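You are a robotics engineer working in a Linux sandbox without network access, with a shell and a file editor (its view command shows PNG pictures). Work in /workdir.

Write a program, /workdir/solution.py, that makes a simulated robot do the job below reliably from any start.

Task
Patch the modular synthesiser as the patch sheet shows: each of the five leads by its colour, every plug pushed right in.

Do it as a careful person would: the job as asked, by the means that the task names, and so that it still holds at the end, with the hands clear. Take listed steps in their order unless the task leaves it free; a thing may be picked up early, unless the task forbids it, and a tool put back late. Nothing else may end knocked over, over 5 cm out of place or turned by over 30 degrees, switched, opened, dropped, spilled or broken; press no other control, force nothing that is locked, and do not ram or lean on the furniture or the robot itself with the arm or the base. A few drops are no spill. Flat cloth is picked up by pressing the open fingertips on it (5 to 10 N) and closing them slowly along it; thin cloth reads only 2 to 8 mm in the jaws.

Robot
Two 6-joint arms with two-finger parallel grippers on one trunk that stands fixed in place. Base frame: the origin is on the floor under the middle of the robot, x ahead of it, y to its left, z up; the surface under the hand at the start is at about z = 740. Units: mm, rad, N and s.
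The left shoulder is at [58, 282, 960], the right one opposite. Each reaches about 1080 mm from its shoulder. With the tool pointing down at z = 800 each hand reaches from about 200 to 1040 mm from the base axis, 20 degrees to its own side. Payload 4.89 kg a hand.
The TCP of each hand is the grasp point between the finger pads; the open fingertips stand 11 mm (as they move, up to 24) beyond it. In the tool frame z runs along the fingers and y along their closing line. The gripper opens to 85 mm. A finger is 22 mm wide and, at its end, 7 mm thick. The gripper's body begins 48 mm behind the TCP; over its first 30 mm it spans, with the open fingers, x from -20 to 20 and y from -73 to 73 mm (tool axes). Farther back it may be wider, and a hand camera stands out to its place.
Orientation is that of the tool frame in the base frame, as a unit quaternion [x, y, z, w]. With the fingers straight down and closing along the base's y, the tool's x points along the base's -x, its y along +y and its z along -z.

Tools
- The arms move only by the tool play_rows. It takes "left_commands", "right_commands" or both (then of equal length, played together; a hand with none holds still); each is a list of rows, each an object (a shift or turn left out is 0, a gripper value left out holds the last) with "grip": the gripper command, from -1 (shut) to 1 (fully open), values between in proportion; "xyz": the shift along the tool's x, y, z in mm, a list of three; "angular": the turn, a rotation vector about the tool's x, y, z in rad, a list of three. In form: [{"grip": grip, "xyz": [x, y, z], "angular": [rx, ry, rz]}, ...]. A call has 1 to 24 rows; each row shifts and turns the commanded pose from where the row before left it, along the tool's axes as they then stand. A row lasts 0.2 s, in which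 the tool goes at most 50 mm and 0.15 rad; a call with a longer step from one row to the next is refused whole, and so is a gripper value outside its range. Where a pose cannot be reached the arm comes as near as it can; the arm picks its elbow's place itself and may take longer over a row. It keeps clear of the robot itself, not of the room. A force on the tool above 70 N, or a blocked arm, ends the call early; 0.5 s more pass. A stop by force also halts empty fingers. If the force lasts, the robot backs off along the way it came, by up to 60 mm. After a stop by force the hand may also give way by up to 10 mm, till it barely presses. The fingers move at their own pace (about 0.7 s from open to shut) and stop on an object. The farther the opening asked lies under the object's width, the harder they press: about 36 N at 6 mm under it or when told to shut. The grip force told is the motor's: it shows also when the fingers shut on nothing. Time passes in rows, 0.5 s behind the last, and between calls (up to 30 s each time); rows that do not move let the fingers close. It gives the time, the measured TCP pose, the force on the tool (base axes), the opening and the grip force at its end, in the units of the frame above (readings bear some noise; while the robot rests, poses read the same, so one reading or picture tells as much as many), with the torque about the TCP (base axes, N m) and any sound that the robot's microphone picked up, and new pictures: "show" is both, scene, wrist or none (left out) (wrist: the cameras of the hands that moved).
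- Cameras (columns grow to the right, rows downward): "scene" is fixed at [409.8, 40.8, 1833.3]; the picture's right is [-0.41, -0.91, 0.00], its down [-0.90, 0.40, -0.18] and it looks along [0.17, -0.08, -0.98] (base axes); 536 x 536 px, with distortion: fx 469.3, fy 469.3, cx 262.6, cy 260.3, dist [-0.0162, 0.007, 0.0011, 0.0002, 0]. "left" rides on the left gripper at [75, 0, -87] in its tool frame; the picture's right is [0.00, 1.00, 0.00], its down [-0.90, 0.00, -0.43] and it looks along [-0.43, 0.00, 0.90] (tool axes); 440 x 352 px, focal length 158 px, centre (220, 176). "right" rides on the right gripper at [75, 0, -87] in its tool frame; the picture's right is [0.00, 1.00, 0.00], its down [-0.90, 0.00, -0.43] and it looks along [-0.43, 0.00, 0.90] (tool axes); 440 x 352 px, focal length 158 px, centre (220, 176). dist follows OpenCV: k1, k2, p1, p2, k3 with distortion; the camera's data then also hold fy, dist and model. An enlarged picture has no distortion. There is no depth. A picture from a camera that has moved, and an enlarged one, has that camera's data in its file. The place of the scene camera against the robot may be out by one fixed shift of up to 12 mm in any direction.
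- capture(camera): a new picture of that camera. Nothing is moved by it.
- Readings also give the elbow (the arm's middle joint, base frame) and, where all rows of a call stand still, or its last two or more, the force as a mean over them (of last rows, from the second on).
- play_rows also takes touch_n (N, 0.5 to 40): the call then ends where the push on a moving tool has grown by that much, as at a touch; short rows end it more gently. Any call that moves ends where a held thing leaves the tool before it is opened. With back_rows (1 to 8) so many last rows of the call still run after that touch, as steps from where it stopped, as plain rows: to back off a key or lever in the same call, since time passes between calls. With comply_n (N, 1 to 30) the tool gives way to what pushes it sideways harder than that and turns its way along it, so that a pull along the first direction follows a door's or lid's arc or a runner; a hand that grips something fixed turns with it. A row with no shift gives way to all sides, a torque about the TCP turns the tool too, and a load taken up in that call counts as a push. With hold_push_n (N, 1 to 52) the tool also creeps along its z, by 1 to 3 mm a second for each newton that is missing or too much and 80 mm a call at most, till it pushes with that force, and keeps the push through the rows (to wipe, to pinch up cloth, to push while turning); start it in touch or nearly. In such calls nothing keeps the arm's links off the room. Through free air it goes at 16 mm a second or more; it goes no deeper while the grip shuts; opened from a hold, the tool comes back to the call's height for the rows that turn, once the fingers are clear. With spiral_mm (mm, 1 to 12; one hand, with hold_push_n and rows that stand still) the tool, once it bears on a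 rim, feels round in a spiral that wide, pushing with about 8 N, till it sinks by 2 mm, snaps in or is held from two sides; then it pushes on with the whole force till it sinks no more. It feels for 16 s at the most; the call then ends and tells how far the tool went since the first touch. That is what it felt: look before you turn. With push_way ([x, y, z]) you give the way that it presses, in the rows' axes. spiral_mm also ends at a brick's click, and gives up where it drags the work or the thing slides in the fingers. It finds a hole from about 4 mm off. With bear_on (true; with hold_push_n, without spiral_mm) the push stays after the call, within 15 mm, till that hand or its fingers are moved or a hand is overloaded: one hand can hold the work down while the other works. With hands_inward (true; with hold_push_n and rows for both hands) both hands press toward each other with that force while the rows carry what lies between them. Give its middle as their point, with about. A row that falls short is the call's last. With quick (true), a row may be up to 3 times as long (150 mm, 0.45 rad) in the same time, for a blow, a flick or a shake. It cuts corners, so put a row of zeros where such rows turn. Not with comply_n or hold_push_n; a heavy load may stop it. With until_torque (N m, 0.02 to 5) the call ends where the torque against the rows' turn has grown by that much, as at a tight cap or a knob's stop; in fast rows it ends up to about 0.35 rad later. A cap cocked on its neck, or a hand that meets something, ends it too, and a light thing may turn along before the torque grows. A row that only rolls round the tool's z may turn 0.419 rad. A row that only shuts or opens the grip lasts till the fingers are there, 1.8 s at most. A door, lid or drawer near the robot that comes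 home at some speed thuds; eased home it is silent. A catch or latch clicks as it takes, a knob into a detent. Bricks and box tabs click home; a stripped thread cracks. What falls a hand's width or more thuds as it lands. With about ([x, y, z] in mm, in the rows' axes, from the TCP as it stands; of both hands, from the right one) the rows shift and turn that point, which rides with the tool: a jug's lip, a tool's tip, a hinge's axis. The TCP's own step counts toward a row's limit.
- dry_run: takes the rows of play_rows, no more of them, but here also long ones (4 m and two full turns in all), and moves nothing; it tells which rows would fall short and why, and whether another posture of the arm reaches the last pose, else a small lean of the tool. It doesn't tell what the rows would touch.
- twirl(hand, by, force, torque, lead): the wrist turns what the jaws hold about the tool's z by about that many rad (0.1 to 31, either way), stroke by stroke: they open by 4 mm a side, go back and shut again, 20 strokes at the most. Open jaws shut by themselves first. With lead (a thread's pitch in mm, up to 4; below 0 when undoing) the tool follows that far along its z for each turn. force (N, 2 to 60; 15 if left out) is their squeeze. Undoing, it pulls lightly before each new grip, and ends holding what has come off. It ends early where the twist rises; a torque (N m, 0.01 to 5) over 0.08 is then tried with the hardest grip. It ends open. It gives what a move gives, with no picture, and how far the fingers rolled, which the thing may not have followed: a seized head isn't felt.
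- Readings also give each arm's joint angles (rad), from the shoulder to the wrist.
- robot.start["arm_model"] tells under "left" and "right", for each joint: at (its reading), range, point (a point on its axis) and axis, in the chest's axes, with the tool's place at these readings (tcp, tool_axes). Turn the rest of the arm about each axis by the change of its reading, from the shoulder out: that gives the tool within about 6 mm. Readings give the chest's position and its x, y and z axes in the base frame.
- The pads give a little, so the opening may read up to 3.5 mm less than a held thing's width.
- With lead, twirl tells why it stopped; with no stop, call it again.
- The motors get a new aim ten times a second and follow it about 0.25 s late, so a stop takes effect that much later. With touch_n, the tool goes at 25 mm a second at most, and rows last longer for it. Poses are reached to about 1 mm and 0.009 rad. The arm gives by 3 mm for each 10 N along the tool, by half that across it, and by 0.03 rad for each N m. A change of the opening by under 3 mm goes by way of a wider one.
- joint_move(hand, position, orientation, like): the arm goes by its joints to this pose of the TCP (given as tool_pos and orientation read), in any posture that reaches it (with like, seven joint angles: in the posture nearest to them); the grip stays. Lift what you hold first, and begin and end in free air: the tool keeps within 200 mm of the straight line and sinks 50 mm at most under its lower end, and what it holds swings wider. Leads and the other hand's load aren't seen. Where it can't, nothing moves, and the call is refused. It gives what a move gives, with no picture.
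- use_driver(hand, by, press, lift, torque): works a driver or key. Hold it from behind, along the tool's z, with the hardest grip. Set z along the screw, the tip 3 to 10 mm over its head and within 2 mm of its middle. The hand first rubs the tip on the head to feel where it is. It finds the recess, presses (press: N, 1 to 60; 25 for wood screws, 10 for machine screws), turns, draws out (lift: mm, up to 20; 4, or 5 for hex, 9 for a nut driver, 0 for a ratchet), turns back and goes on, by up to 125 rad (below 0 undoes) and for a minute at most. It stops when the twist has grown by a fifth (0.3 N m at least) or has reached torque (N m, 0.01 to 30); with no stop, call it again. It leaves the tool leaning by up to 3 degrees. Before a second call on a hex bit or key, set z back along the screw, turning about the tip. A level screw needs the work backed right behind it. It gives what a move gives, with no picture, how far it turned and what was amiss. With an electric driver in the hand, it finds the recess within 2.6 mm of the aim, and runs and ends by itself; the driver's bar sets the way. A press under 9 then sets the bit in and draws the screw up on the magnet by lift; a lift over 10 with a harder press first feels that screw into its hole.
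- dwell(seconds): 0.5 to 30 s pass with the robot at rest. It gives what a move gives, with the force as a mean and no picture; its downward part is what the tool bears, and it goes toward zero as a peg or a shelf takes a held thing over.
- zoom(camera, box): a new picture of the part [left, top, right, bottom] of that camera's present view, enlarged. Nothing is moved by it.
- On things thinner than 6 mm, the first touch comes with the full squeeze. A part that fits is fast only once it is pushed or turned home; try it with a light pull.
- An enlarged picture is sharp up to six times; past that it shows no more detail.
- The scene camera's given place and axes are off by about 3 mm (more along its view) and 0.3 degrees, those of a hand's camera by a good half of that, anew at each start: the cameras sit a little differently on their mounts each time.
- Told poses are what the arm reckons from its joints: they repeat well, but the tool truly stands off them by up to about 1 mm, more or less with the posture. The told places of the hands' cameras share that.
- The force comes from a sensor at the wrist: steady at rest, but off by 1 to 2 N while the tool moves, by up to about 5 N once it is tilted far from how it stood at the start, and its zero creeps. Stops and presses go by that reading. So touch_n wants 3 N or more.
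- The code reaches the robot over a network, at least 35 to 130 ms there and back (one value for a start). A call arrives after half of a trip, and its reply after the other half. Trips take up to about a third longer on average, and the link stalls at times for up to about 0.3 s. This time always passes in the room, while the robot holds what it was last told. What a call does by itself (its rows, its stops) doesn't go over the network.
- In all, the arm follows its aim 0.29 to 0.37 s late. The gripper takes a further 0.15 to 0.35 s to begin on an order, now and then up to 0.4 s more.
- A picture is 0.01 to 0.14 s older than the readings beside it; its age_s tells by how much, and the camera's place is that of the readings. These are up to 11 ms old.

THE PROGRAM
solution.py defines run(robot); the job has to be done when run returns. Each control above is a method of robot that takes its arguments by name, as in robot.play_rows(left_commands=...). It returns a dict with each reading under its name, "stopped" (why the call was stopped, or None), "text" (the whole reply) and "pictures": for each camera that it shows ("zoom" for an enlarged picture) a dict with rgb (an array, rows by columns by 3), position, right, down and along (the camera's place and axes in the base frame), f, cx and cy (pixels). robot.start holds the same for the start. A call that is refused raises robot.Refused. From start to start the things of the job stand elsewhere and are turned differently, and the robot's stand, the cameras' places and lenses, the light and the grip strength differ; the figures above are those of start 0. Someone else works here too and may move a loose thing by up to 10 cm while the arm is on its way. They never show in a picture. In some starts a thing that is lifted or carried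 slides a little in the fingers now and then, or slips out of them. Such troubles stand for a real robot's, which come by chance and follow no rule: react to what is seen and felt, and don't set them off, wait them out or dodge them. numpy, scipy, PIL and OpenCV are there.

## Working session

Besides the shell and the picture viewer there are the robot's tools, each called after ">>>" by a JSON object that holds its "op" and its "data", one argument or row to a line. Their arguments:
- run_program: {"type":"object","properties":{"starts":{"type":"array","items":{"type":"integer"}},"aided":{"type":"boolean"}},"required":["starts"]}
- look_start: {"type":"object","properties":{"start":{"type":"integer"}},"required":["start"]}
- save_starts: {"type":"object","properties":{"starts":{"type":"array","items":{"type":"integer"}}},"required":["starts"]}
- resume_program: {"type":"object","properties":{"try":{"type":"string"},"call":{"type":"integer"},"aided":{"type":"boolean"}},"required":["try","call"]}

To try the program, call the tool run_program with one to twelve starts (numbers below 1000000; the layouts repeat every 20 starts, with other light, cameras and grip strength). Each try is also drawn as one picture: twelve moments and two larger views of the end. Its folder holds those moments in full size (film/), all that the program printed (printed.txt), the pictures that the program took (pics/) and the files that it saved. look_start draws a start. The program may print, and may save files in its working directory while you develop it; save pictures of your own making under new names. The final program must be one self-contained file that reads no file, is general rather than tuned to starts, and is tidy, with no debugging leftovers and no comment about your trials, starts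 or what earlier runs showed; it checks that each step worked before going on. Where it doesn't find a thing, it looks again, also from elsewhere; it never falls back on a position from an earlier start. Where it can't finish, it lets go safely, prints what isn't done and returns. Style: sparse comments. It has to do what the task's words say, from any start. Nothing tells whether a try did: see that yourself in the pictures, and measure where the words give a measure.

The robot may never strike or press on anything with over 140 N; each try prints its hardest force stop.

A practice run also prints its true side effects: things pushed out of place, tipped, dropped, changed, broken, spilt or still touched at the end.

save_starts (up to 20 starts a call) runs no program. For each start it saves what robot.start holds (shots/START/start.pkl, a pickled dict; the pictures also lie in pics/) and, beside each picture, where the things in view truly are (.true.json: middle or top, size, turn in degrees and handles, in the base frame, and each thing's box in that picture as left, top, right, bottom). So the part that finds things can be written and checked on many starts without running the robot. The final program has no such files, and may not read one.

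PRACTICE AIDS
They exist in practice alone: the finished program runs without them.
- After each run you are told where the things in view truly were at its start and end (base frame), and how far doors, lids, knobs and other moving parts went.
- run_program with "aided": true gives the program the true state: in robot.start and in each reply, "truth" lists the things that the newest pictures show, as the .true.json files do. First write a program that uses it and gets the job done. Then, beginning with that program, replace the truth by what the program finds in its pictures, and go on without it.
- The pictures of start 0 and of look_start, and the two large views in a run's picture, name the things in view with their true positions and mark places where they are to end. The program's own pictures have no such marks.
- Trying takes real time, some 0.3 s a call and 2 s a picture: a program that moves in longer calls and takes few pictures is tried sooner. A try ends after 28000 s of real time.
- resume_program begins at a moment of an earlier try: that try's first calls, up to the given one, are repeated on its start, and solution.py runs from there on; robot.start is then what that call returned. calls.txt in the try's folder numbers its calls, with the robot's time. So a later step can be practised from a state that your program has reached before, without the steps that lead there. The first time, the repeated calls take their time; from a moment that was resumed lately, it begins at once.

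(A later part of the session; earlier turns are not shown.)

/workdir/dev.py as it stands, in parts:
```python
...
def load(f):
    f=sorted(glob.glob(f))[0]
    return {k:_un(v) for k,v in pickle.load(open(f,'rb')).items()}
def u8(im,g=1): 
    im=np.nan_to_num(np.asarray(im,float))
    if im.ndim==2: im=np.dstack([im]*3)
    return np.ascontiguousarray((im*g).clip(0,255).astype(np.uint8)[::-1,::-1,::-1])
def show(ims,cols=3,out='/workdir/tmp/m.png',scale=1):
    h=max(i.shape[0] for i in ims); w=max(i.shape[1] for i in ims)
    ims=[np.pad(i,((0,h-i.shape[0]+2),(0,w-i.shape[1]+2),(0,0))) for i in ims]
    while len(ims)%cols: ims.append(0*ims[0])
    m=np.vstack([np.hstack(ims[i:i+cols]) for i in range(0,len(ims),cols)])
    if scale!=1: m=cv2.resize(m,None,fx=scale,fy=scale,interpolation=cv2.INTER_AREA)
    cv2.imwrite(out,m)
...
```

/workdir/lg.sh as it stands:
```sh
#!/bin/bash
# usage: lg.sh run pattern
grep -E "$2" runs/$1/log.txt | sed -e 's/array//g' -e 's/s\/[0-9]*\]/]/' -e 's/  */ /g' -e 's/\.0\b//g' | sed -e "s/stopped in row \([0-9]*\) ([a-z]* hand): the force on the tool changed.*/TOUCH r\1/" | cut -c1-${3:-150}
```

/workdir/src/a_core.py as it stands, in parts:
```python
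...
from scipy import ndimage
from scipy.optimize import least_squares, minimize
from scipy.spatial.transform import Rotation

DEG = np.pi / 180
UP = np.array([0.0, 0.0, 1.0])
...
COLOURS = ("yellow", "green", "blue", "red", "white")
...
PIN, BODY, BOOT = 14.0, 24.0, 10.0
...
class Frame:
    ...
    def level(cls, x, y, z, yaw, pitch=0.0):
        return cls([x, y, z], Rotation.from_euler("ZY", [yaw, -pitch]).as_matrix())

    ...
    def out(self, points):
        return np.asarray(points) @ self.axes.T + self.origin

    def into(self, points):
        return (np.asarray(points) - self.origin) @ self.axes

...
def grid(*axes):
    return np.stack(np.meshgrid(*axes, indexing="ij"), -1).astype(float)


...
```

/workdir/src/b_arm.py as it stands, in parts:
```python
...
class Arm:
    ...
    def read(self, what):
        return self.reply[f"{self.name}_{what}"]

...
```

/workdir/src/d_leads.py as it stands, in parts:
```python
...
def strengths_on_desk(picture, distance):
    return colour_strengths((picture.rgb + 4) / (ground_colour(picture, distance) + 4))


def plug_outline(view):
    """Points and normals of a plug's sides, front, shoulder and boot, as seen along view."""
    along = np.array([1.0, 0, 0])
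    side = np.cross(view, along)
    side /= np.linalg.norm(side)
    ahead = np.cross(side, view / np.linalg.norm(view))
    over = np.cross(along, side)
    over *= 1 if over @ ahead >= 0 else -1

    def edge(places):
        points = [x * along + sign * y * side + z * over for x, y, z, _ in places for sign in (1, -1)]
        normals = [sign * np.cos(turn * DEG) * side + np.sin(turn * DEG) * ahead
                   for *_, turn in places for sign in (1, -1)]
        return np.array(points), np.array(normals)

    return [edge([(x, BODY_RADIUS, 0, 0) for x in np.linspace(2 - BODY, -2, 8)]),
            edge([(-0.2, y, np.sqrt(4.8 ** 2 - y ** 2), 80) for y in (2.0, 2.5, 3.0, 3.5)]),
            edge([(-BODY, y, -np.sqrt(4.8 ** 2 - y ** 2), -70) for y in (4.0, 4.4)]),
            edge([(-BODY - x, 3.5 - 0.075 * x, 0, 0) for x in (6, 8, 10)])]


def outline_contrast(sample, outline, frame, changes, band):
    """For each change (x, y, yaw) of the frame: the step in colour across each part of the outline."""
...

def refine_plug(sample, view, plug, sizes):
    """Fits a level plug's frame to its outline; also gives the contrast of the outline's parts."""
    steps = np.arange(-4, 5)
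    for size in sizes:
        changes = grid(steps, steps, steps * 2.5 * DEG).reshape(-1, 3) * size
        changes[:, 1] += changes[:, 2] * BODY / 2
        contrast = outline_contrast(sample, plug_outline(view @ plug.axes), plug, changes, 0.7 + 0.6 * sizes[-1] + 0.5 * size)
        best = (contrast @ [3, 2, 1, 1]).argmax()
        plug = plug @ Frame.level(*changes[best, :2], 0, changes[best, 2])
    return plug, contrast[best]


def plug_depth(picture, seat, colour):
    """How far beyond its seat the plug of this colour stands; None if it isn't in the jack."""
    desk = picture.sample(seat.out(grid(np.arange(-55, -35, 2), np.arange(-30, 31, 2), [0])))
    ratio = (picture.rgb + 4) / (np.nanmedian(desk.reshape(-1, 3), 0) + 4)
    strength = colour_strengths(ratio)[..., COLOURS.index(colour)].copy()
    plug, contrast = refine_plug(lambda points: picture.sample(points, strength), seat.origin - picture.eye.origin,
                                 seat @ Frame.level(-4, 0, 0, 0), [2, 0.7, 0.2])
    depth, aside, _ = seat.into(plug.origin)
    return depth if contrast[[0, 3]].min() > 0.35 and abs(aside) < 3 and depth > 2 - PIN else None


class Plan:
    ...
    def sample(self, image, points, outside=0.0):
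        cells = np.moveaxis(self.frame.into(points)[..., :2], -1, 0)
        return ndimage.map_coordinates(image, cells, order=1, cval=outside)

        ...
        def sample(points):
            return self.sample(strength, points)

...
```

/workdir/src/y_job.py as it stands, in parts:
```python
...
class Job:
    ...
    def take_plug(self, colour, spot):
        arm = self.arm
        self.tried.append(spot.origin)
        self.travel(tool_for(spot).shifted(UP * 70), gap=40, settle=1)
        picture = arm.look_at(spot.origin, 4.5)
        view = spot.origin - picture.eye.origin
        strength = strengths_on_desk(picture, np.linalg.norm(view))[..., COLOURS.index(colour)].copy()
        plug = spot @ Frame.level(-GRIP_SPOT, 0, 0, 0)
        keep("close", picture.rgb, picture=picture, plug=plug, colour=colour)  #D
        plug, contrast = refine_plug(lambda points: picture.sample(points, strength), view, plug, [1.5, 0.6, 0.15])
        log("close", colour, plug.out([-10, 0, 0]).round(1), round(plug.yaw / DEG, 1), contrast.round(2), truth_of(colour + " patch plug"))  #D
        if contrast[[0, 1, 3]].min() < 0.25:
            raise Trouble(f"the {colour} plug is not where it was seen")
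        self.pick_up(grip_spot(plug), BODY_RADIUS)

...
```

View /workdir/start0/pics/000_scene.png

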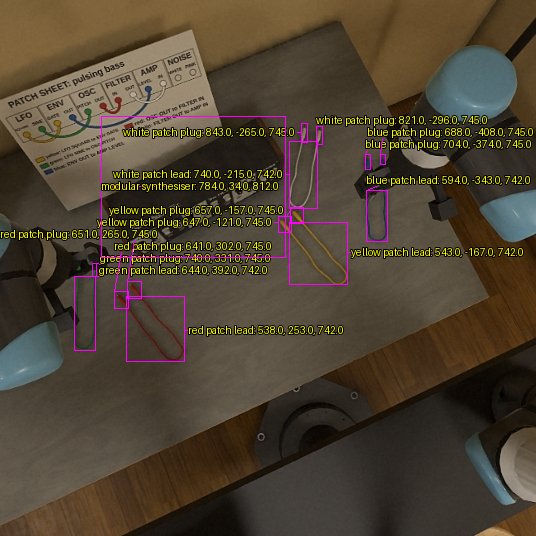

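```bash
cd /workdir && sed -n 1,400p runs/011_start5/log.txt | grep -vE "keep|hold |\] plug " | sed -e 's/array//g' -e 's/s\/[0-9]*\]/]/' -e 's/  */ /g' -e 's/\.0\b//g' | sed -e "s/stopped in row \([0-9]*\) ([a-z]* hand): the force on the tool changed.*/TOUCH r\1/" | cut -c1-170 | sed -n 14,75p
```

```text
[15 16] . l 7 [ 663.7 342.8 1221.6] -1 F [ 0.1 -0.5 -0.2] gap 85.1 
[27 16] == begin green True 8.3 [839. 414. 745.] -29
[28 22] . l 10 [835.8 415.1 835.8] -29 F [-0.6 -1.2 0.6] gap 39.5 
[29 22] close green [851.4 407.5 745. ] -29.3 [1. 1. 0.99 1. ] [([869, 442, 745], -30, 90), ([850, 409, 745], -30, 90)]
[30 24] . l 2 [837.9 413.5 787.8] -29 F [-0.4 -0.9 0.6] gap 16.7 
[31 25] . l 3 [838.1 413.9 771.6] -29 F [-0.3 -1.6 0.5] gap 16.7 {'touch_n': 6} 
[32 27] . l 8 [838. 413.9 767.2] -29 F [-0.8 -1.3 1.3] gap 16.7 {'touch_n': 4} TOUCH r6
[32 27] touch height 1.2
[33 28] . l 1 [838. 413.9 767.3] -29 F [-0.4 -1.6 0.8] gap 10.1 
[34 28] inhand h0 [(([-1.6, 0.7, -1.3]), -1, 90)]
[35 29] . l 3 [837.9 413.9 836.6] -29 F [-0.6 -1.6 -0.1] gap 10.1 
[36 33] . l 13 [ 660.1 419.1 1191.1] -2 F [ 0.4 -0.2 -0.3] gap 10.1 
[37 35] . l 8 [ 523.5 344. 1190.2] -1 F [0.3 0. 0.5] gap 10.1 
[38 39] . l 16 [519.2 143.7 943.5] -1 F [ 0.3 -0.3 -0.1] gap 10.1 
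[38 39] lay 94 [439. 315. 742.]
[39 40] . l 4 [584. 122.6 907.6] -1 F [-0.2 0. 0.2] gap 10.1 
[40 40] front 0.93
[41 42] . l 4 [624.5 136.3 861.1] -1 F [ 0.1 -0.1 0.5] gap 10.1 
[42 42] fit_panel [ 0.17 -0.1 -0.19 -0.22] max 0.18 [[1, 2, 3, 4, 5, 6, 7]]
[43 42] inhand h1 [(([-0.5, 0.1, -1.1]), -1, 90)]
[44 44] . l 5 [650.3 120.1 802.7] -1 F [ 0. -0.3 0.5] gap 10.1 
[45 46] . l 11 [667.7 119.5 803.4] -2 F [ 1.3 -1.5 0.4] gap 10.1 {'touch_n': 7} TOUCH r11
[45 46] touched 4 2.1 
[46 48] . l 6 [672.1 119.5 803.8] -2 F [-8.5 0.4 2.1] gap 10.1 {'hold_push_n': 13} snap 
[46 48] push 13 [ 2.1 45.9 41.2] snap
[47 50] . l 1 [671.8 119.5 803.8] -2 F [0.2 0.1 0.6] gap 18.4 
[48 51] . l 3 [640.7 120.5 863.1] -2 F [0.5 0. 0.1] gap 18.4 
[48 51] == finish green 1
[49 53] . l 8 [ 490.7 313.4 1019.1] -2 F [ 0.4 -0.4 -0.2] gap 85.1 
[54 58] . l 16 [490.7 310.2 834.3] 91 F [1. 2.4 0.6] gap 40.5 
[55 58] close green [486.9 325.4 745. ] 91.1 [1. 0.98 0.99 1. ] [([489, 324, 745], -268, 90), ([685, 119, 782], -2, 91)]
[56 59] . l 2 [490.3 311.1 786.2] 91 F [0.9 2.4 0.5] gap 16.3 
[57 60] . l 3 [491.2 310.7 770.4] 91 F [1. 2.2 0.9] gap 16.3 {'touch_n': 6} 
[58 62] . l 8 [491. 310.5 767.1] 91 F [1.2 1.8 1.7] gap 16.3 {'touch_n': 4} TOUCH r4
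[58 62] touch height 1.1
[59 63] . l 1 [491. 310.5 767.1] 91 F [1.2 2.1 1. ] gap 10.1 
[60 63] inhand h0 [(([-1.5, -0.1, -1.1]), 2, 90)]
[61 64] . l 3 [491. 310.8 836.8] 91 F [ 1. 2.4 -0.1] gap 10.1 
[62 68] . l 13 [587.1 213.4 909.5] -1 F [0.4 0. 0.4] gap 10.1 
[63 68] front 0.94
[64 69] . l 4 [626.9 228.2 863.2] -1 F [ 0.4 -0.4 0.4] gap 10.1 
[65 69] fit_panel [ 0.1 -0.11 0. -0.04] max 0.05 [[0, 1, 2, 3]]
[66 69] inhand h1 [(([-2. , 0.1, -1.3]), 1, 91)]
[67 71] . l 5 [653.6 212.1 804.5] -1 F [ 0.7 -0.5 0.5] gap 10.1 
[68 74] . l 11 [670.4 210.8 804.5] -2 F [ 1.3 -3. 0.1] gap 9.7 {'touch_n': 7} TOUCH r11
[68 74] touched 1 2.1 
[69 76] . l 6 [675.7 211.5 804.6] -2 F [-7.8 0.3 1.2] gap 9.7 {'hold_push_n': 13} 
[69 76] push 13 [ 3.2 138.1 42.1] 
[70 78] . l 6 [681.3 211.9 804.6] -2 F [-11. 0.9 1.8] gap 9.7 {'hold_push_n': 18} snap 
[70 78] push 18 [ 8.7 138.7 42. ] snap
[71 80] . l 1 [680.7 212. 804.8] -2 F [ 0. -0.3 0.4] gap 17.7 
[72 81] . l 3 [649.3 212.6 865.4] -1 F [ 0.4 -0.6 0.7] gap 17.7 
[73 83] . l 9 [ 664.9 344.9 1221.3] -1 F [ 0.6 -0.3 -0.2] gap 85.1 
[85 83] == begin red False -4.1 [827. 304. 744.] -151
[86 91] . l 22 [832.6 306.4 837.1] -150 F [-1.7 -1.5 -0.1] gap 20.3 
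[87 93] . l 1 [832.3 306.8 789.5] -150 F [-1.9 -1.7 0.3] gap 11.2 
[88 94] . l 3 [832.9 306.2 773.5] -150 F [-1.3 -1. 0.5] gap 11.2 {'touch_n': 6} 
[89 96] . l 8 [833.4 306.4 767.5] -150 F [-2.1 -2. 1. ] gap 11.2 {'touch_n': 4} TOUCH r6
[89 96] touch height 1.5
[90 97] . l 1 [833.5 306.4 767.4] -150 F [-1.5 -1.5 0.2] gap 6.1 
[90 97] !! TROUBLE the grip is lost, the fingers stand at 6.1 mm
[91 98] . l 1 [833.4 306.4 767.5] -150 F [-1.5 -1.5 0.3] gap 14.1 
```

```bash
cd /workdir && for s in 1 4 5 6 13; do echo "== $s"; ./lg.sh 011_start$s "inhand|TROUBLE|==|touched" 110 | sed -e 's/inhand //' | awk '{printf "%s | ", $0} /touched/{print ""}' | sed -e 's/\[[0-9]* [0-9]*\] //g' | cut -c1-230; done
```

```text
== 1
== begin green True 8.5 [729. 478. 745.] 5 | h0 [(([-1.4, 0.2, -0.8]), 0, 90)] | h1 [(([-0.6, 0.5, -1.3]), -1, 90)] | touched 4 3.7  | 
== finish green 1 | !! TROUBLE something lies under the fingers | == finish green 1 | h0 [(([ 1.2, 0.2, -0.6]), 0, 90)] | h1 [(([ 0.2, 0.9, -1.1]), 1, 90)] | touched 1 5.3  | 
== begin red True 8.3 [683. 405. 745.] -25 | h0 [(([-4.9, 0.7, -0.7]), 1, 90)] | h1 [(([-4. , 0.2, -0.2]), 0, 89)] | touched 6 0.3  | 
== finish red 5 | !! TROUBLE something lies under the fingers | == finish red 5 | h0 [(([ 0.6, -0.4, -0.5]), -16, 90)] | h1 [(([ 0.5, -0.1, -0.6]), -1, 90)] | touched 5 5.3  | 
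== begin yellow False -0.5 [ 619. -101. 744.] 8 | == begin white True 5.4 [889. 675. 745.] 5 | !! TROUBLE the white plug is not where it was seen | == begin yellow True 1.5 [452. 262. 745.] 75 | h0 [(([-0.3, 0.4, -0.7]), 0, 90)] |
== finish yellow 0 | !! TROUBLE something lies under the fingers | == finish yellow 0 | h0 [(([ 0.1, -0.3, -0.5]), 0, 90)] | h1 [(([ 0.5, 0.6, -1.1]), 0, 90)] | touched 0 5.2  | 
== begin blue True 5.4 [ 808. -301. 745.] -21 | h0 [(([ 0. , 0.6, -0.3]), -1, 88)] | h1 [(([ 0.4, -0.2, 0.3]), -1, 88)] | touched 3 4.7  | 
== finish blue 8 | h0 [(([-1.6, -0.3, -0.4]), 2, 90)] | h1 [(([-2.1, 0.7, -0.4]), 1, 90)] | touched 8 2.9  | 
== begin white True 7.7 [ 709. -251. 745.] -44 | h0 [(([-3.7, 0.2, -0.2]), 0, 90)] | h1 [(([-2.7, -0.2, -0.4]), -1, 90)] | touched 7 0.7  | 
== finish white 9 | h0 [(([ 0.3, 0.1, -0.2]), -2, 90)] | h1 [(([ 0.1, -0.3, -0.5]), -2, 90)] | touched 9 4.8  | 
== 4
== begin green True 8.3 [741. 392. 745.] -32 | h0 [(([0.3, 0.1, 0.2]), 0, 90)] | h1 [(([-0.1, -0.2, 0.1]), 0, 90)] | touched 4 4.1  | 
== finish green 1 | h0 [(([-0.4, 0.1, -0.2]), 2, 90)] | h1 [(([-0.9, 0.3, 0. ]), 3, 90)] | touched 1 3  | 
== begin red True 5.5 [579. 320. 745.] -6 | h0 [(([-2.2, 0.4, -0.1]), 0, 90)] | h1 [(([-2.1, 0.3, -0.4]), 0, 90)] | touched 6 2.1  | 
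== finish red 5 | !! TROUBLE something lies under the fingers | == finish red 5 | h0 [(([-1.7, -0.5, -0.5]), 0, 90)] | h1 [(([-1.1, 0.2, -0.5]), 1, 90)] | touched 5 2.9  | 
== begin blue True 8.5 [ 672. -318. 745.] 1 | h0 [(([-1. , 0.5, -1.4]), 0, 90)] | h1 [(([-0.2, 0.4, -1.8]), 0, 90)] | touched 3 6.3  | 
== finish blue 8 | h0 [(([-0.9, -1.1, -1.4]), -1, 90)] | h1 [(([-1.6, 0.4, -1.6]), -2, 90)] | touched 8 4  | 
== begin white True 5.4 [ 747. -241. 745.] -18 | h0 [(([-4. , -0.2, -1.5]), 1, 90)] | h1 [(([-4.1, 0.5, -1.7]), 1, 90)] | touched 7 1.5  | 
== finish white 9 | h0 [(([-1. , -0.8, -1.2]), -1, 90)] | h1 [(([-0.8, 0.2, -1.4]), -2, 90)] | touched 9 4.3  | 
== begin yellow True 8 [ 692. -188. 745.] 91 | !! TROUBLE something lies under the fingers | == begin yellow True 7.4 [ 592. -216. 745.] 113 | h0 [(([ 0.4, 0.8, -1.2]), 0, 90)] | h1 [(([-1.5, 0.1, -2. ]), 0, 90)] | touched 0 3.2  
== finish yellow 2 | h0 [(([-1.3, -0.8, -1. ]), 0, 90)] | h1 [(([-2.1, -0.3, -1.4]), 0, 90)] | touched 2 3.3  | 
== 5
== begin green True 8.3 [839. 414. 745.] -29 | h0 [(([-1.6, 0.7, -1.3]), -1, 90)] | h1 [(([-0.5, 0.1, -1.1]), -1, 90)] | touched 4 2.1  | 
== finish green 1 | h0 [(([-1.5, -0.1, -1.1]), 2, 90)] | h1 [(([-2. , 0.1, -1.3]), 1, 91)] | touched 1 2.1  | 
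== begin red False -4.1 [827. 304. 744.] -151 | !! TROUBLE the grip is lost, the fingers stand at 6.1 mm | == begin red False -4.4 [804. 336. 744.] -150 | == begin red True 6.5 [397. 211. 745.] 64 | h0 [(([-1.3, 0. , -1.1]), 0, 90
== finish red 5 | == unplug red 6 | h1 [(([-3.1, -0.3, -1.2]), 0, 90)] | touched 6 0.4  | 
== finish red 5 | h0 [(([-3.8, -0.3, -1.3]), 4, 88)] | h1 [(([-3.4, 0.4, -1.2]), 4, 87)] | touched 5 0.2  | 
== begin blue True 8.5 [ 847. -254. 745.] 18 | h0 [(([-1.3, 1.4, -1.1]), -1, 90)] | h1 [(([-1.4, 0.4, -1.4]), 0, 90)] | touched 3 11  | 
== finish blue 8 | !! TROUBLE something lies under the fingers | == finish blue 8 | h0 [(([-0.9, -1.4, -0.4]), 10, 92)] | h1 [(([-2.4, 0.2, -0.5]), 11, 92)] | touched 8 2.6  | 
== begin white True 5.3 [ 661. -253. 745.] -32 | h0 [(([-6. , 0.5, -0.8]), -1, 90)] | h1 [(([-6.7, 0.2, -0.4]), -1, 89)] | touched 7 -1.5  | 
h1 [(([-5.8, 0.5, -0.9]), -1, 90)] | touched 7 -2.4  | 
!! TROUBLE the plug did not snap into jack 8 | == begin yellow True 6.8 [ 746. -188. 745.] 26 | h0 [(([-6. , 0.8, -1. ]), -1, 90)] | h1 [(([-7.6, 0.7, -1. ]), 0, 90)] | touched 0 -2.1  | 
h1 [(([-7.1, 0.9, -0.8]), 0, 90)] | touched 0 -3  | 
!! TROUBLE the plug did not snap into jack 1 | == begin white True 4.8 [448. 20. 745.] -5 | h0 [(([-8.9, 0.2, 0.1]), -2, 83)] | h1 [(([-9.4, 0.1, 0.4]), -2, 83)] | touched 7 -1.1  | 
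h1 [(([-9.4, 0.8, -0.2]), -2, 85)] | touched 7 -3.6  | 
!! TROUBLE the plug did not snap into jack 8 | == begin white True 7 [468. -6. 745.] -59 | h0 [(([-2.5, -0.7, -0.7]), -1, 90)] | h1 [(([-2.8, 0. , -0.9]), 0, 90)] | touched 7 0.8  | 
== finish white 9 | h0 [(([-0.1, -1.1, 0.5]), -5, 81)] | h1 [(([-1.2, 0.3, 0. ]), -5, 81)] | touched 9 5.5  | 
h1 [(([-0.7, 0.8, 0.8]), -3, 84)] | touched 9 4.6  | 
!! TROUBLE the plug did not snap into jack 10 | == finish white 9 | h0 [(([ 0.8, -0.5, 0.3]), -3, 81)] | h1 [(([0.7, 0.9, 0.4]), -4, 81)] | touched 9 12  | 
h1 [(([0.2, 0.1, 0.8]), -3, 83)] | touched 9 6.2  | 
!! TROUBLE no lead that can be taken was seen | !! TROUBLE no lead that can be taken was seen | 
== 6
== begin green True 8.3 [542. 378. 745.] -23 | h0 [(([ 1.6, -0.5, -0.1]), 0, 90)] | h1 [(([ 0.8, -0.5, -0.2]), 0, 90)] | touched 4 4.8  | 
== finish green 1 | h0 [(([-1.5, -0.3, -0.4]), 0, 89)] | h1 [(([-1.2, -0.1, -0.4]), 0, 90)] | touched 1 2.7  | 
== begin red True 7.6 [685. 300. 745.] -12 | h0 [(([-5.5, -0.5, -0.1]), 0, 90)] | h1 [(([-5.5, -0.6, -0.6]), 0, 91)] | touched 6 -1.1  | 
h1 [(([-6. , -0.7, 0.2]), 0, 92)] | touched 6 -1.3  | 
!! TROUBLE the plug did not snap into jack 7 | == begin red True 7.7 [348. 15. 745.] 5 | h0 [(([ 0.5, -0.4, 0.8]), 2, 84)] | h1 [(([ 1. , -0.1, 0.2]), 1, 85)] | touched 6 13  | 
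== finish red 5 | h0 [(([ 1.7, -0.2, -0.3]), 6, 90)] | h1 [(([ 1.6, 0.5, -0.5]), -62, 91)] | touched 5 5.6  | 
== begin white True 8.5 [ 534. -296. 745.] 11 | h0 [(([ 1.3, -0.3, -0.9]), 0, 90)] | h1 [(([ 1. , -0.1, -1.1]), 0, 90)] | touched 7 14.1  | 
== finish white 9 | h0 [(([ 0.6, -0.5, -0.7]), 1, 90)] | h1 [(([ 0.3, -0.2, -1.6]), 4, 91)] | touched 9 4.2  | 
== begin yellow True 6.7 [ 712. -246. 745.] 5 | h0 [(([-3.9, 0.1, -0.6]), 0, 90)] | h1 [(([-4.5, 0.2, -1.1]), -1, 90)] | touched 0 9.5  | 
== finish yellow 2 | !! TROUBLE the yellow plug is not where it was seen | == finish yellow 2 | == unplug yellow 0 | h1 [(([-3.9, 0.3, 0.4]), 0, 91)] | touched 0 0.3  | 
== finish yellow 2 | h0 [(([ 0.1, -0.8, -0.5]), -1, 90)] | h1 [(([ 0.2, 0.3, -0.8]), 0, 91)] | touched 2 14.3  | 
== begin blue True 5.3 [ 662. -392. 745.] 21 | h0 [(([-6.1, 0.7, -0.8]), -1, 90)] | h1 [(([-6.2, -0.5, -0.8]), -1, 95)] | touched 3 0.7  | 
h1 [(([-5.4, 0. , -0.8]), -1, 94)] | touched 3 -0.5  | 
!! TROUBLE the plug did not snap into jack 4 | == begin blue True 4.8 [349. 64. 745.] 7 | h0 [(([-1.5, 0. , 0.3]), 2, 85)] | h1 [(([-1.4, 0.2, 0.1]), 2, 85)] | touched 3 5.6  | 
h1 [(([-1. , -0.1, 0.3]), 1, 86)] | touched 3 10.7  | 
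== finish blue 8 | h0 [(([-0.2, -0.7, -0.5]), -1, 90)] | h1 [(([ 0.2, -0.8, -1. ]), -2, 90)] | touched 8 4.2  | 
== 13
== begin green True 8.4 [570. 442. 745.] 38 | h0 [(([-0.4, -0.4, -0.6]), 1, 90)] | h1 [(([-0.1, 0.1, -0.4]), 1, 90)] | touched 4 3.7  | 
== finish green 1 | h0 [(([ 1.6, -0.3, -0.5]), -2, 90)] | h1 [(([ 1.5, -0.6, -0.5]), 0, 91)] | touched 1 5.6  | 
== begin red True 7.3 [751. 341. 745.] -26 | h0 [(([-3.5, -0.5, -0.7]), 0, 90)] | h1 [(([-3.6, 0.2, -1.4]), -1, 91)] | touched 6 0.9  | 
== finish red 5 | !! TROUBLE something lies under the fingers | == finish red 5 | h0 [(([-0.1, 0. , -0.7]), 1, 90)] | h1 [(([-0.4, 0.2, -0.2]), -4, 94)] | touched 5 12.9  | 
== begin yellow False 0.3 [ 490. -118. 744.] -3 | == begin yellow False 2.9 [300. 74. 744.] -14 | == begin yellow True 3.8 [409. 4. 745.] 78 | h0 [(([ 0.9, 0.5, -0.3]), -1, 90)] | h1 [(([ 0.2, 0.4, -0.2]), 0, 91)] | touched 2 4.8 
== finish yellow 0 | h0 [(([ 0.4, 0.5, -0.5]), 3, 90)] | h1 [(([ 0.5, 0. , -1.1]), 2, 90)] | touched 0 4.2  | 
== begin white True 8.5 [ 642. -219. 745.] 15 | h0 [(([-0.7, 0.2, -0.5]), 1, 90)] | h1 [(([-0.6, 0.4, 0.2]), 0, 91)] | touched 7 3.6  | 
== finish white 9 | h0 [(([ 0. , -0.7, -0.4]), -1, 90)] | h1 [(([ 0.3, -0.8, -0.2]), -2, 91)] | touched 9 4  | 
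== begin blue True 8.4 [ 542. -310. 745.] 19 | h0 [(([-2.2, 0. , -0.7]), 0, 90)] | h1 [(([-1.5, -0.2, -0.7]), 0, 91)] | touched 3 2  | 
== finish blue 8 | h0 [(([ 0.8, 0.2, -0.5]), -2, 90)] | h1 [(([ 1. , 0. , -0.4]), -2, 90)] | touched 8 4.4  | 
```

```bash
cd /workdir && grep -n "def plug_in" -A42 old/src_008/y_job.py | grep -v "#D" ; cat tmp/kin.py | head -50; for s in 0 10 13 3; do ./lg.sh 008_start$s "snap" 130 | grep " \. " | head -4; done
```

```text
268:    def plug_in(self, colour, jack):
269-        arm = self.arm
270-        arm.move(self.at_jack(jack, 45, 45), step=25, settle=1)
271-        self.check_held()
272-        self.check_panel(jack)
274-        arm.move(self.at_jack(jack, PIN + 8, 8), self.at_jack(jack, PIN + 4), step=20, settle=1)
276-        inward = self.panel.axes[:, 0]
277-        rest, arm.heard = arm.force, ""
278-        if not arm.feel(self.at_jack(jack, PIN - 6), step=2, touch_n=8):
279-            arm.feel(settle=2, hold_push_n=12, spiral_mm=4, push_way=(inward @ arm.aim.axes).tolist())
280-            arm.aim = arm.pose
281-            beyond = 4
282-        else:
283-            beyond = 13
284-        for _ in range(4):
285-            arm.move(arm.aim.shifted(inward * beyond), step=2.5)
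286-            push = (rest - arm.force) @ inward
288-            if push > 16:
289-                break
290-            beyond = 2
291-        snapped = "snap" in arm.heard
292-        arm.move(Frame(arm.pose.origin, arm.aim.axes))
293-        self.let_go()
294-        if not snapped or "pop" in arm.heard:
295-            raise Trouble(f"the {colour} plug did not snap in")
296-        self.seated.add(jack)
297-
298-    # ------------------------------------------------------------ the steps
299-
300-    def reaches_jack(self, jack):
301-        return self.arm.reaches(self.facing(-15, JACKS[jack, 1], 90))
302-
303-    def begin_lead(self, colours):
304-        """Plugs in one end of the lead that is easiest to get; False if this arm finds none."""
305-        plan = self.survey()
306-        options = []
307-        for colour in colours:
308-            covered = 3 * (plan.lead(colour)[1] - 1)
309-            options += [(merit - covered, colour, *hold) for merit, *hold in self.holds(plan, colour)]
310-        if not options:
exec(open('/workdir/dev.py').read())
M=pickle.load(open('/workdir/shots/0/start.pkl','rb'))['arm_model']
def fk(h,q):
    m=M[h]; T=Frame([0,0,960],np.eye(3)); pts=[]
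    for i in range(7):
        p=np.array(m['point'][i]); pts.append(T.out(p))
        R=Rotation.from_rotvec(np.array(m['axis'][i])*(q[i]-m['at'][i])).as_matrix(); T=T@Frame(p-R@p,R)
    return T@Frame(m['tcp'],np.array(m['tool_axes']).T),np.array(pts)
def ik(h,tool,q0=None):
    q0=np.array(M[h]['at'] if q0 is None else q0); rg=np.array(M[h]['range']); rg[2]=[-1e-6,1e-6]
    def e(q):
        T=fk(h,q)[0]; return np.r_[T.origin-tool.origin,200*Rotation.from_matrix(T.axes.T@tool.axes).as_rotvec()]
    r=least_squares(e,q0,bounds=rg.T); return r.x,np.linalg.norm(r.fun)
if __name__=='__main__':
    for h,q in (('right',[0.623,0.932,0,1.309,2.702,1.819,0.468]),('left',[-0.304,0.485,0,1.972,2.269,0.806,-1.841]),('left',M['left']['at'])):
        T,p=fk(h,q); print(T.origin.round(),p[3:].round().tolist(),T.into(p[4:]).round().tolist())
[49 56] . l 6 [712.7 11. 803.8] 5 F [-16.4 0.3 0.7] gap 10 snap 
[72 85] . l 6 [710. 41.2 803.6] 5 F [-12.3 -1.9 -0.1] gap 9.6 snap 
[109 124] . l 6 [706.3 71.4 803.6] 6 F [-16.4 2.1 0.6] gap 10 snap 
[132 153] . l 6 [696.2 162.5 803.7] 5 F [-11.6 -2.3 1.1] gap 9.6 snap 
[49 52] . l 6 [566.8 20.6 803.7] 6 F [-10.3 2.8 0.9] gap 10 snap 
[74 82] . l 6 [559.4 111.6 803.7] 6 F [-8.9 1.4 0.4] gap 10 snap 
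[112 120] . l 6 [572.6 -40.2 803.4] 6 F [-10.1 1.6 1.8] gap 10 snap 
[137 149] . l 6 [572. -9.5 803.7] 6 F [-10.1 5.1 3.5] gap 10 snap 
[49 54] . l 6 [566.8 127.7 802.6] 0 F [-17.3 0.5 4.3] gap 10 snap 
[72 83] . l 6 [566.7 219.8 802.7] 0 F [-10.6 -2.1 2.7] gap 10 snap 
[109 122] . l 6 [565.3 67.2 803.4] -1 F [-12.2 1.4 3.5] gap 10 snap 
[133 150] . l 6 [567.7 97.5 803.4] 0 F [-9.4 1.4 4.7] gap 9.5 snap 
[49 51] . l 6 [552.9 162.6 803.1] 10 F [-11.7 -2.5 1.7] gap 10.1 snap 
```

```bash
cd /workdir && cat > tmp/v1.py <<'E'
exec(open('dev.py').read())
fs=sorted(glob.glob('runs/011_start5/k*_h[01].pkl'))
ims=[]
for f in fs[-14:-2]:
    d=load(f); im=u8(d['picture'].rgb)
    t=[(d['plug'].into(t['centre']).round(1)+[10,0,0],t['tilt']) for t in d['truth'] if 'patch plug' in t['name'] and np.linalg.norm(d['plug'].into(t['centre'])+[10,0,0])<20]
    cv2.putText(im,f[-11:-4]+str(t[0][0].round(1))+str(t[0][1]),(2,14),0,0.5,(0,255,255),1); ims.append(im)
show(ims,4,scale=0.7)
E
python3 tmp/v1.py
```

```text
(no output)
```

View /workdir/tmp/m.png

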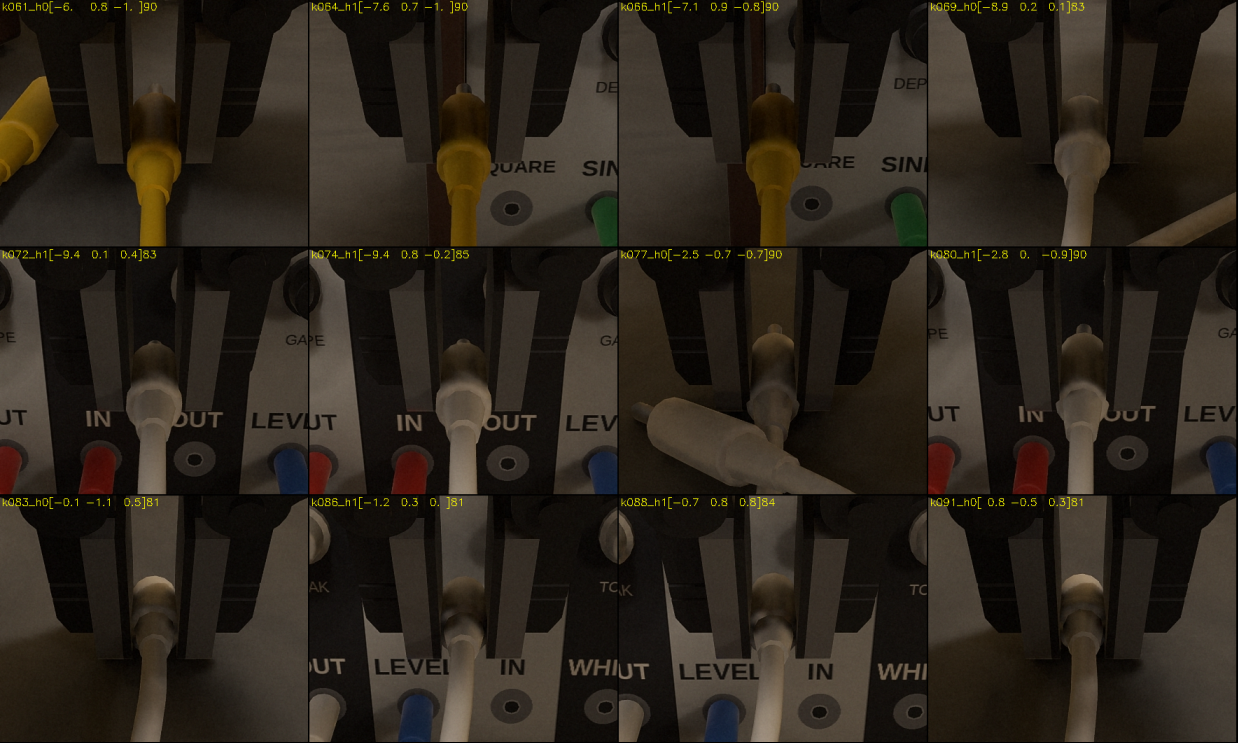

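```bash
cd /workdir && cp -r src old/src_011 && python3 - <<'E'
import re
p='src/d_leads.py'; s=open(p).read()
s=s.replace('''def plug_outline(view):
    """Points and normals of a plug's sides, front, shoulder and boot, as seen along view."""
    along = np.array([1.0, 0, 0])
''','''def plug_outline(view, pitch=0.0):
    """Points and normals of a plug's sides, front, shoulder and boot, as seen along view."""
    along = np.array([np.cos(pitch), 0, np.sin(pitch)])
''')
a=s.index('def refine_plug'); b=s.index('def plug_depth')
s=s[:a]+'''def refine_plug(sample, view, plug, sizes, pitches=(0.0,)):
    """Fits a plug's frame to its outline; also gives the contrast of the outline's parts."""
    steps = np.arange(-4, 5)
    for size in sizes:
        changes = grid(steps, steps, steps * 2.5 * DEG).reshape(-1, 3) * size
        changes[:, 1] += changes[:, 2] * BODY / 2
        contrast = np.array([outline_contrast(sample, plug_outline(view @ plug.axes, pitch), plug, changes,
                                              0.7 + 0.6 * sizes[-1] + 0.5 * size) for pitch in pitches])
        weights = softmax(contrast @ [3, 2, 1, 1] * 30)
        x, y, yaw = weights.sum(0) @ changes
        plug = plug @ Frame.level(x, y, 0, yaw)
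    return plug @ Frame.level(0, 0, 0, 0, weights.sum(1) @ pitches), np.tensordot(weights, contrast)


'''+s[b:]
open(p,'w').write(s)
p='src/a_core.py'; s=open(p).read()
s=s.replace("from scipy.optimize import least_squares, minimize\nfrom scipy.spatial.transform import Rotation\n","from scipy.optimize import least_squares\nfrom scipy.spatial.transform import Rotation\nfrom scipy.special import softmax\n")
open(p,'w').write(s)
E
grep -n minimize src/*.py
cat > tmp/p1.py <<'E'
exec(open('dev.py').read())
rows=[];ims=[]
for f in sorted(glob.glob(sys.argv[1]+'/k*_close.pkl')):
    d=load(f); pic=d['picture']; plug=d['plug']; colour=d['colour']
    view=plug.out([-12,0,0])-pic.eye.origin
    st=strengths_on_desk(pic,np.linalg.norm(view))[...,COLOURS.index(colour)].copy()
    t0=time.time()
    p,c=refine_plug(lambda q: pic.sample(q,st),view,plug,[1.5,0.6,0.25],np.arange(-16,9,2)*DEG)
    dt=time.time()-t0
    ts=[t for t in d['truth'] if colour+' patch plug' in t['name']]
    if not ts: print(f[5:],colour,'no truth',c.round(2)); continue
    t=min(ts,key=lambda t:np.linalg.norm(p.out([-10,0,0])-t['centre']))
    e=Frame.level(0,0,0,p.yaw).into(np.array(t['centre'])-p.out([-10,0,0])); pit=np.arcsin(p.axes[2,0])/DEG
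    ey=(t['yaw']-90-p.yaw/DEG+90)%180-90
    if abs(t['tilt']-90)>2 or abs(pit)>2.5 or abs(e).max()>2.5 or c.min()<0.6: print(f[5:],colour,e.round(1),round(ey,1),'pitch',round(pit,1),t['tilt']-90,c.round(2),round(dt,2))
    if abs(e).max()<5: rows.append([*e,ey,pit-(t['tilt']-90)])
rows=np.array(rows); print(len(rows),rows.mean(0).round(2),rows.std(0).round(2))
E
python3 tmp/p1.py 'runs/011*'
```

```text
011_start1/k004_close.pkl green [-1.2  0.3 -0.5] 0.0 pitch -3.0 0 [0.99 1.   0.97 1.  ] 0.13
011_start1/k010_close.pkl green [ 1.1  1.6 -0.6] -0.5 pitch -3.6 0 [0.97 0.88 0.97 0.99] 0.13
011_start1/k024_close.pkl red [ 1.3  0.4 -0.7] -2.9 pitch -3.9 0 [0.92 0.91 0.86 0.98] 0.13
011_start1/k026_close.pkl red [ 1.1  0.4 -0.5] -11.9 pitch -2.6 0 [0.92 0.91 0.87 0.98] 0.13
011_start1/k033_close.pkl white [-153.2 -803.5    1.3] 21.8 pitch 7.5 0 [0.47 0.01 0.49 0.53] 0.12
011_start1/k035_close.pkl yellow [ 0.8  0.7 -0.8] -0.6 pitch -4.8 0 [0.86 0.86 0.83 0.89] 0.13
011_start1/k041_close.pkl yellow [ 1.   1.4 -0.8] -0.3 pitch -4.4 0 [0.86 0.87 0.75 0.95] 0.13
011_start1/k043_close.pkl yellow [ 1.4  0.8 -0.9] -0.1 pitch -5.1 0 [0.89 0.86 0.82 0.95] 0.13
011_start1/k050_close.pkl blue [ 0.5  0.1 -0.9] -0.6 pitch -5.1 -2 [0.95 0.96 0.98 1.  ] 0.13
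011_start1/k057_close.pkl blue [ 0.8  0.7 -1.1] -0.1 pitch -6.1 0 [0.91 0.9  0.92 0.99] 0.13
011_start1/k063_close.pkl white [ 0.1  0.1 -0.9] -1.2 pitch -5.0 0 [0.82 0.75 0.82 0.95] 0.13
011_start1/k069_close.pkl white [ 1.2 -0.  -2.1] 0.2 pitch -12.0 0 [0.58 0.81 0.61 0.89] 0.13
011_start13/k004_close.pkl green [ 0.   0.2 -0.6] 0.3 pitch -3.4 0 [0.98 0.99 0.99 0.99] 0.12
011_start13/k010_close.pkl green [ 0.6  0.4 -0.7] 0.9 pitch -4.2 0 [0.97 0.94 0.93 0.99] 0.13
011_start13/k016_close.pkl red [ 1.1 -0.  -0.6] 0.3 pitch -3.6 0 [0.89 0.89 0.94 0.98] 0.13
011_start13/k022_close.pkl red [ 0.2 -0.  -0.7] -0.5 pitch -4.1 0 [0.93 0.96 0.91 0.98] 0.13
011_start13/k024_close.pkl red [ 0.3  0.2 -0.6] -0.3 pitch -3.3 0 [0.94 0.96 0.88 0.98] 0.12
011_start13/k032_close.pkl yellow [ 0.2  0.2 -0.7] -0.6 pitch -4.1 0 [0.82 0.94 0.71 0.9 ] 0.12
011_start13/k038_close.pkl yellow [-0.1  0.3 -0.6] 0.4 pitch -3.5 0 [0.89 0.82 0.79 0.92] 0.12
011_start13/k045_close.pkl white [ 1.4 -0.8 -1.5] 0.1 pitch -8.6 0 [0.77 0.88 0.7  0.95] 0.12
011_start13/k051_close.pkl white [-0.8  1.  -1.8] 0.7 pitch -10.1 0 [0.74 0.96 0.65 0.89] 0.12
011_start13/k057_close.pkl blue [ 0.6 -0.7 -0.6] -0.7 pitch -3.7 0 [0.88 0.93 0.91 0.96] 0.13
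011_start13/k063_close.pkl blue [-0.2  1.2 -1. ] 0.4 pitch -5.5 0 [0.83 0.97 0.68 0.98] 0.12
011_start3/k004_close.pkl green [ 1.  -0.8 -0.7] -0.6 pitch -3.8 0 [0.99 0.99 0.94 0.99] 0.13
011_start3/k010_close.pkl green [-2.4  0.3 -0.6] 0.3 pitch -3.2 0 [0.99 0.81 0.96 0.99] 0.13
011_start3/k012_close.pkl green [-1.5  0.5 -0.7] 0.7 pitch -3.9 0 [0.98 0.84 0.97 1.  ] 0.12
011_start3/k024_close.pkl red [-2.2 -0.5 -0.8] 0.8 pitch -10.5 -8 [0.9  0.86 0.85 0.97] 0.13
011_start3/k031_close.pkl yellow [ 1.   0.4 -0.7] 0.1 pitch -4.2 0 [0.83 0.9  0.84 0.94] 0.12
011_start3/k034_close.pkl yellow [ 0.7  1.  -0.7] 0.0 pitch -3.7 0 [0.84 0.9  0.83 0.93] 0.12
011_start4/k004_close.pkl green [ 0.5  0.1 -0.7] 0.1 pitch -3.8 0 [0.99 0.98 0.99 1.  ] 0.12
011_start4/k010_close.pkl green [-0.3 -0.5 -0.8] 1.1 pitch -4.5 0 [1.   0.88 0.95 0.99] 0.13
011_start4/k016_close.pkl red [ 0.9  0.6 -0.7] 0.7 pitch -4.0 0 [0.98 0.97 0.97 1.  ] 0.13
011_start4/k022_close.pkl red [-0.1 -1.5 -0.8] -0.7 pitch -4.4 0 [0.92 0.9  0.89 0.98] 0.12
011_start4/k024_close.pkl red [-0.4 -0.7 -0.6] 0.2 pitch -3.4 0 [0.94 0.93 0.91 0.99] 0.13
011_start4/k031_close.pkl blue [-1.   0.1 -0.7] -0.6 pitch -3.7 0 [0.92 0.96 0.95 0.99] 0.13
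011_start4/k037_close.pkl blue [-0.1 -1.  -0.7] 0.5 pitch -4.2 0 [0.77 0.89 0.77 0.97] 0.13
011_start4/k043_close.pkl white [-1.7  0.2 -0.7] -0.1 pitch -4.0 0 [0.86 0.95 0.77 0.9 ] 0.12
011_start4/k049_close.pkl white [ 0.1 -0.9 -1.9] 1.4 pitch -11.1 0 [0.65 0.63 0.68 0.85] 0.12
011_start4/k055_close.pkl yellow [ 0.8  0.2 -0.6] -0.7 pitch -3.5 0 [0.8  0.95 0.66 0.85] 0.12
011_start4/k057_close.pkl yellow [-0.1 -0.  -0.4] -1.0 pitch -2.5 1 [0.85 0.94 0.61 0.88] 0.12
011_start4/k063_close.pkl yellow [ 0.1 -0.7 -0.7] 0.3 pitch -3.9 0 [0.78 0.88 0.69 0.88] 0.12
011_start5/k018_close.pkl red [-0.4 -1.3 -0.5] -1.2 pitch -3.1 0 [0.91 0.9  0.94 1.  ] 0.13
011_start5/k031_close.pkl red [-0.4 -1.5 -0.9] 3.0 pitch -5.0 -2 [0.93 0.82 0.97 0.99] 0.12
011_start5/k038_close.pkl blue [-1.   1.  -0.6] -1.0 pitch -3.3 0 [0.85 0.93 0.89 0.97] 0.12
011_start5/k044_close.pkl blue [ 0.8 -1.2 -0.9] 7.3 pitch -5.3 1 [0.81 0.94 0.56 0.96] 0.13
011_start5/k046_close.pkl blue [-0.4 -1.6 -0.8] 14.0 pitch -4.8 2 [0.79 0.96 0.59 0.96] 0.12
011_start5/k052_close.pkl white [-1.9 -0.1 -1.1] -2.3 pitch -6.4 0 [0.83 0.87 0.7  0.81] 0.13
011_start5/k068_close.pkl white [-0.9  0.  -1.2] -1.0 pitch -12.7 -7 [0.93 0.88 0.7  0.93] 0.12
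011_start5/k076_close.pkl white [-1.3 -0.4 -1.8] 0.6 pitch -10.6 0 [0.91 0.9  0.68 0.88] 0.12
011_start5/k082_close.pkl white [-1.1 -1.1 -1.4] -4.3 pitch -14.0 -9 [0.62 0.85 0.48 0.81] 0.12
011_start5/k090_close.pkl white [-0.7 -0.9 -1.6] -5.9 pitch -15.2 -10 [0.63 0.82 0.47 0.87] 0.12
011_start6/k004_close.pkl green [ 1.   0.  -0.6] -0.3 pitch -3.2 0 [1.   1.   0.98 1.  ] 0.13
011_start6/k011_close.pkl green [ 1.1 -1.9 -0.6] -0.3 pitch -3.4 0 [0.99 0.99 0.94 1.  ] 0.12
011_start6/k017_close.pkl red [ 1.3 -0.4 -0.7] -0.2 pitch -3.9 0 [0.93 0.98 0.9  0.98] 0.13
011_start6/k025_close.pkl red [ 1.5 -0.9 -0.6] -0.2 pitch -9.0 -6 [0.95 0.91 0.95 0.99] 0.12
011_start6/k031_close.pkl red [ 1.  -1.2 -0.8] -3.8 pitch -4.5 0 [0.9  0.96 0.76 0.97] 0.13
011_start6/k038_close.pkl white [ 0.9  0.  -1.3] -1.2 pitch -7.7 0 [0.8  0.89 0.75 0.91] 0.12
011_start6/k044_close.pkl white [ 0.8  0.6 -2.1] 1.3 pitch -11.9 0 [0.65 0.84 0.77 0.94] 0.13
011_start6/k050_close.pkl yellow [ 0.1  0.5 -0.6] -0.5 pitch -3.5 0 [0.91 0.96 0.96 0.96] 0.13
011_start6/k057_close.pkl yellow [ 15.8 -34.6  36.1] -2.7 pitch -5.4 -1 [0.   0.01 0.   0.  ] 0.12
011_start6/k066_close.pkl yellow [ 0.  -0.1 -0.8] 0.3 pitch -4.8 0 [0.79 0.91 0.63 0.88] 0.12
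011_start6/k072_close.pkl blue [ 0.5  0.2 -0.9] -0.8 pitch -5.1 0 [0.83 0.91 0.88 0.97] 0.12
011_start6/k080_close.pkl blue [ 0.5  0.3 -0.8] -0.1 pitch -10.5 -6 [0.93 0.96 0.89 0.99] 0.12
011_start6/k088_close.pkl blue [ 0.1  0.4 -0.8] 0.6 pitch -4.6 0 [0.81 0.94 0.71 0.98] 0.12
68 [ 0.05 -0.06 -0.82 -0.16 -4.57] [0.97 0.8  0.41 2.72 2.26]
```

```bash
cd /workdir && cat > tmp/t2.py <<'E'
exec(open('dev.py').read())
import json
for s in range(20):
    T={}
    al=[]
    for f in glob.glob(f'shots/{s}/pics/*.true.json'):
        j=json.load(open(f)); j=j if isinstance(j,list) else j.get('things',j)
        al+=j
    c=[t for t in al if 'modular' in t['name']][0]; o=np.array(c['centre'])
    pl=np.array([t['centre'] for t in al if 'patch plug' in t['name']])-o
    ld=[(np.array(t['centre'])-o,t['size']) for t in al if 'patch lead' in t['name']]
    oth={t['name']:((np.array(t.get('centre',t.get('top')))-o)[:2].round().tolist(),t['size'],t.get('yaw')) for t in al if not any(k in t['name'] for k in('patch','modular'))}
    print(s,o[:2],c['yaw']+90,'plug y',pl[:,1].min(),pl[:,1].max(),'x',pl[:,0].min(),pl[:,0].max(),'lead y',min(l[0][1] for l in ld),max(l[0][1] for l in ld),{k[:22]:v for k,v in list(oth.items())[:2]})
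E
python3 tmp/t2.py | cut -c1-250
cat > tmp/v2.py <<'E'
exec(open('dev.py').read())
show([cv2.imread(f'runs/011_start{s}/k003_plan.jpg') for s in (1,3,4,5,6,13)],3,scale=0.55)
E
python3 tmp/v2.py
```

```text
Traceback (most recent call last):
  File "/workdir/tmp/t2.py", line 11, in <module>
    ld=[(np.array(t['centre'])-o,t['size']) for t in al if 'patch lead' in t['name']]
                                 ~^^^^^^^^
KeyError: 'size'
```

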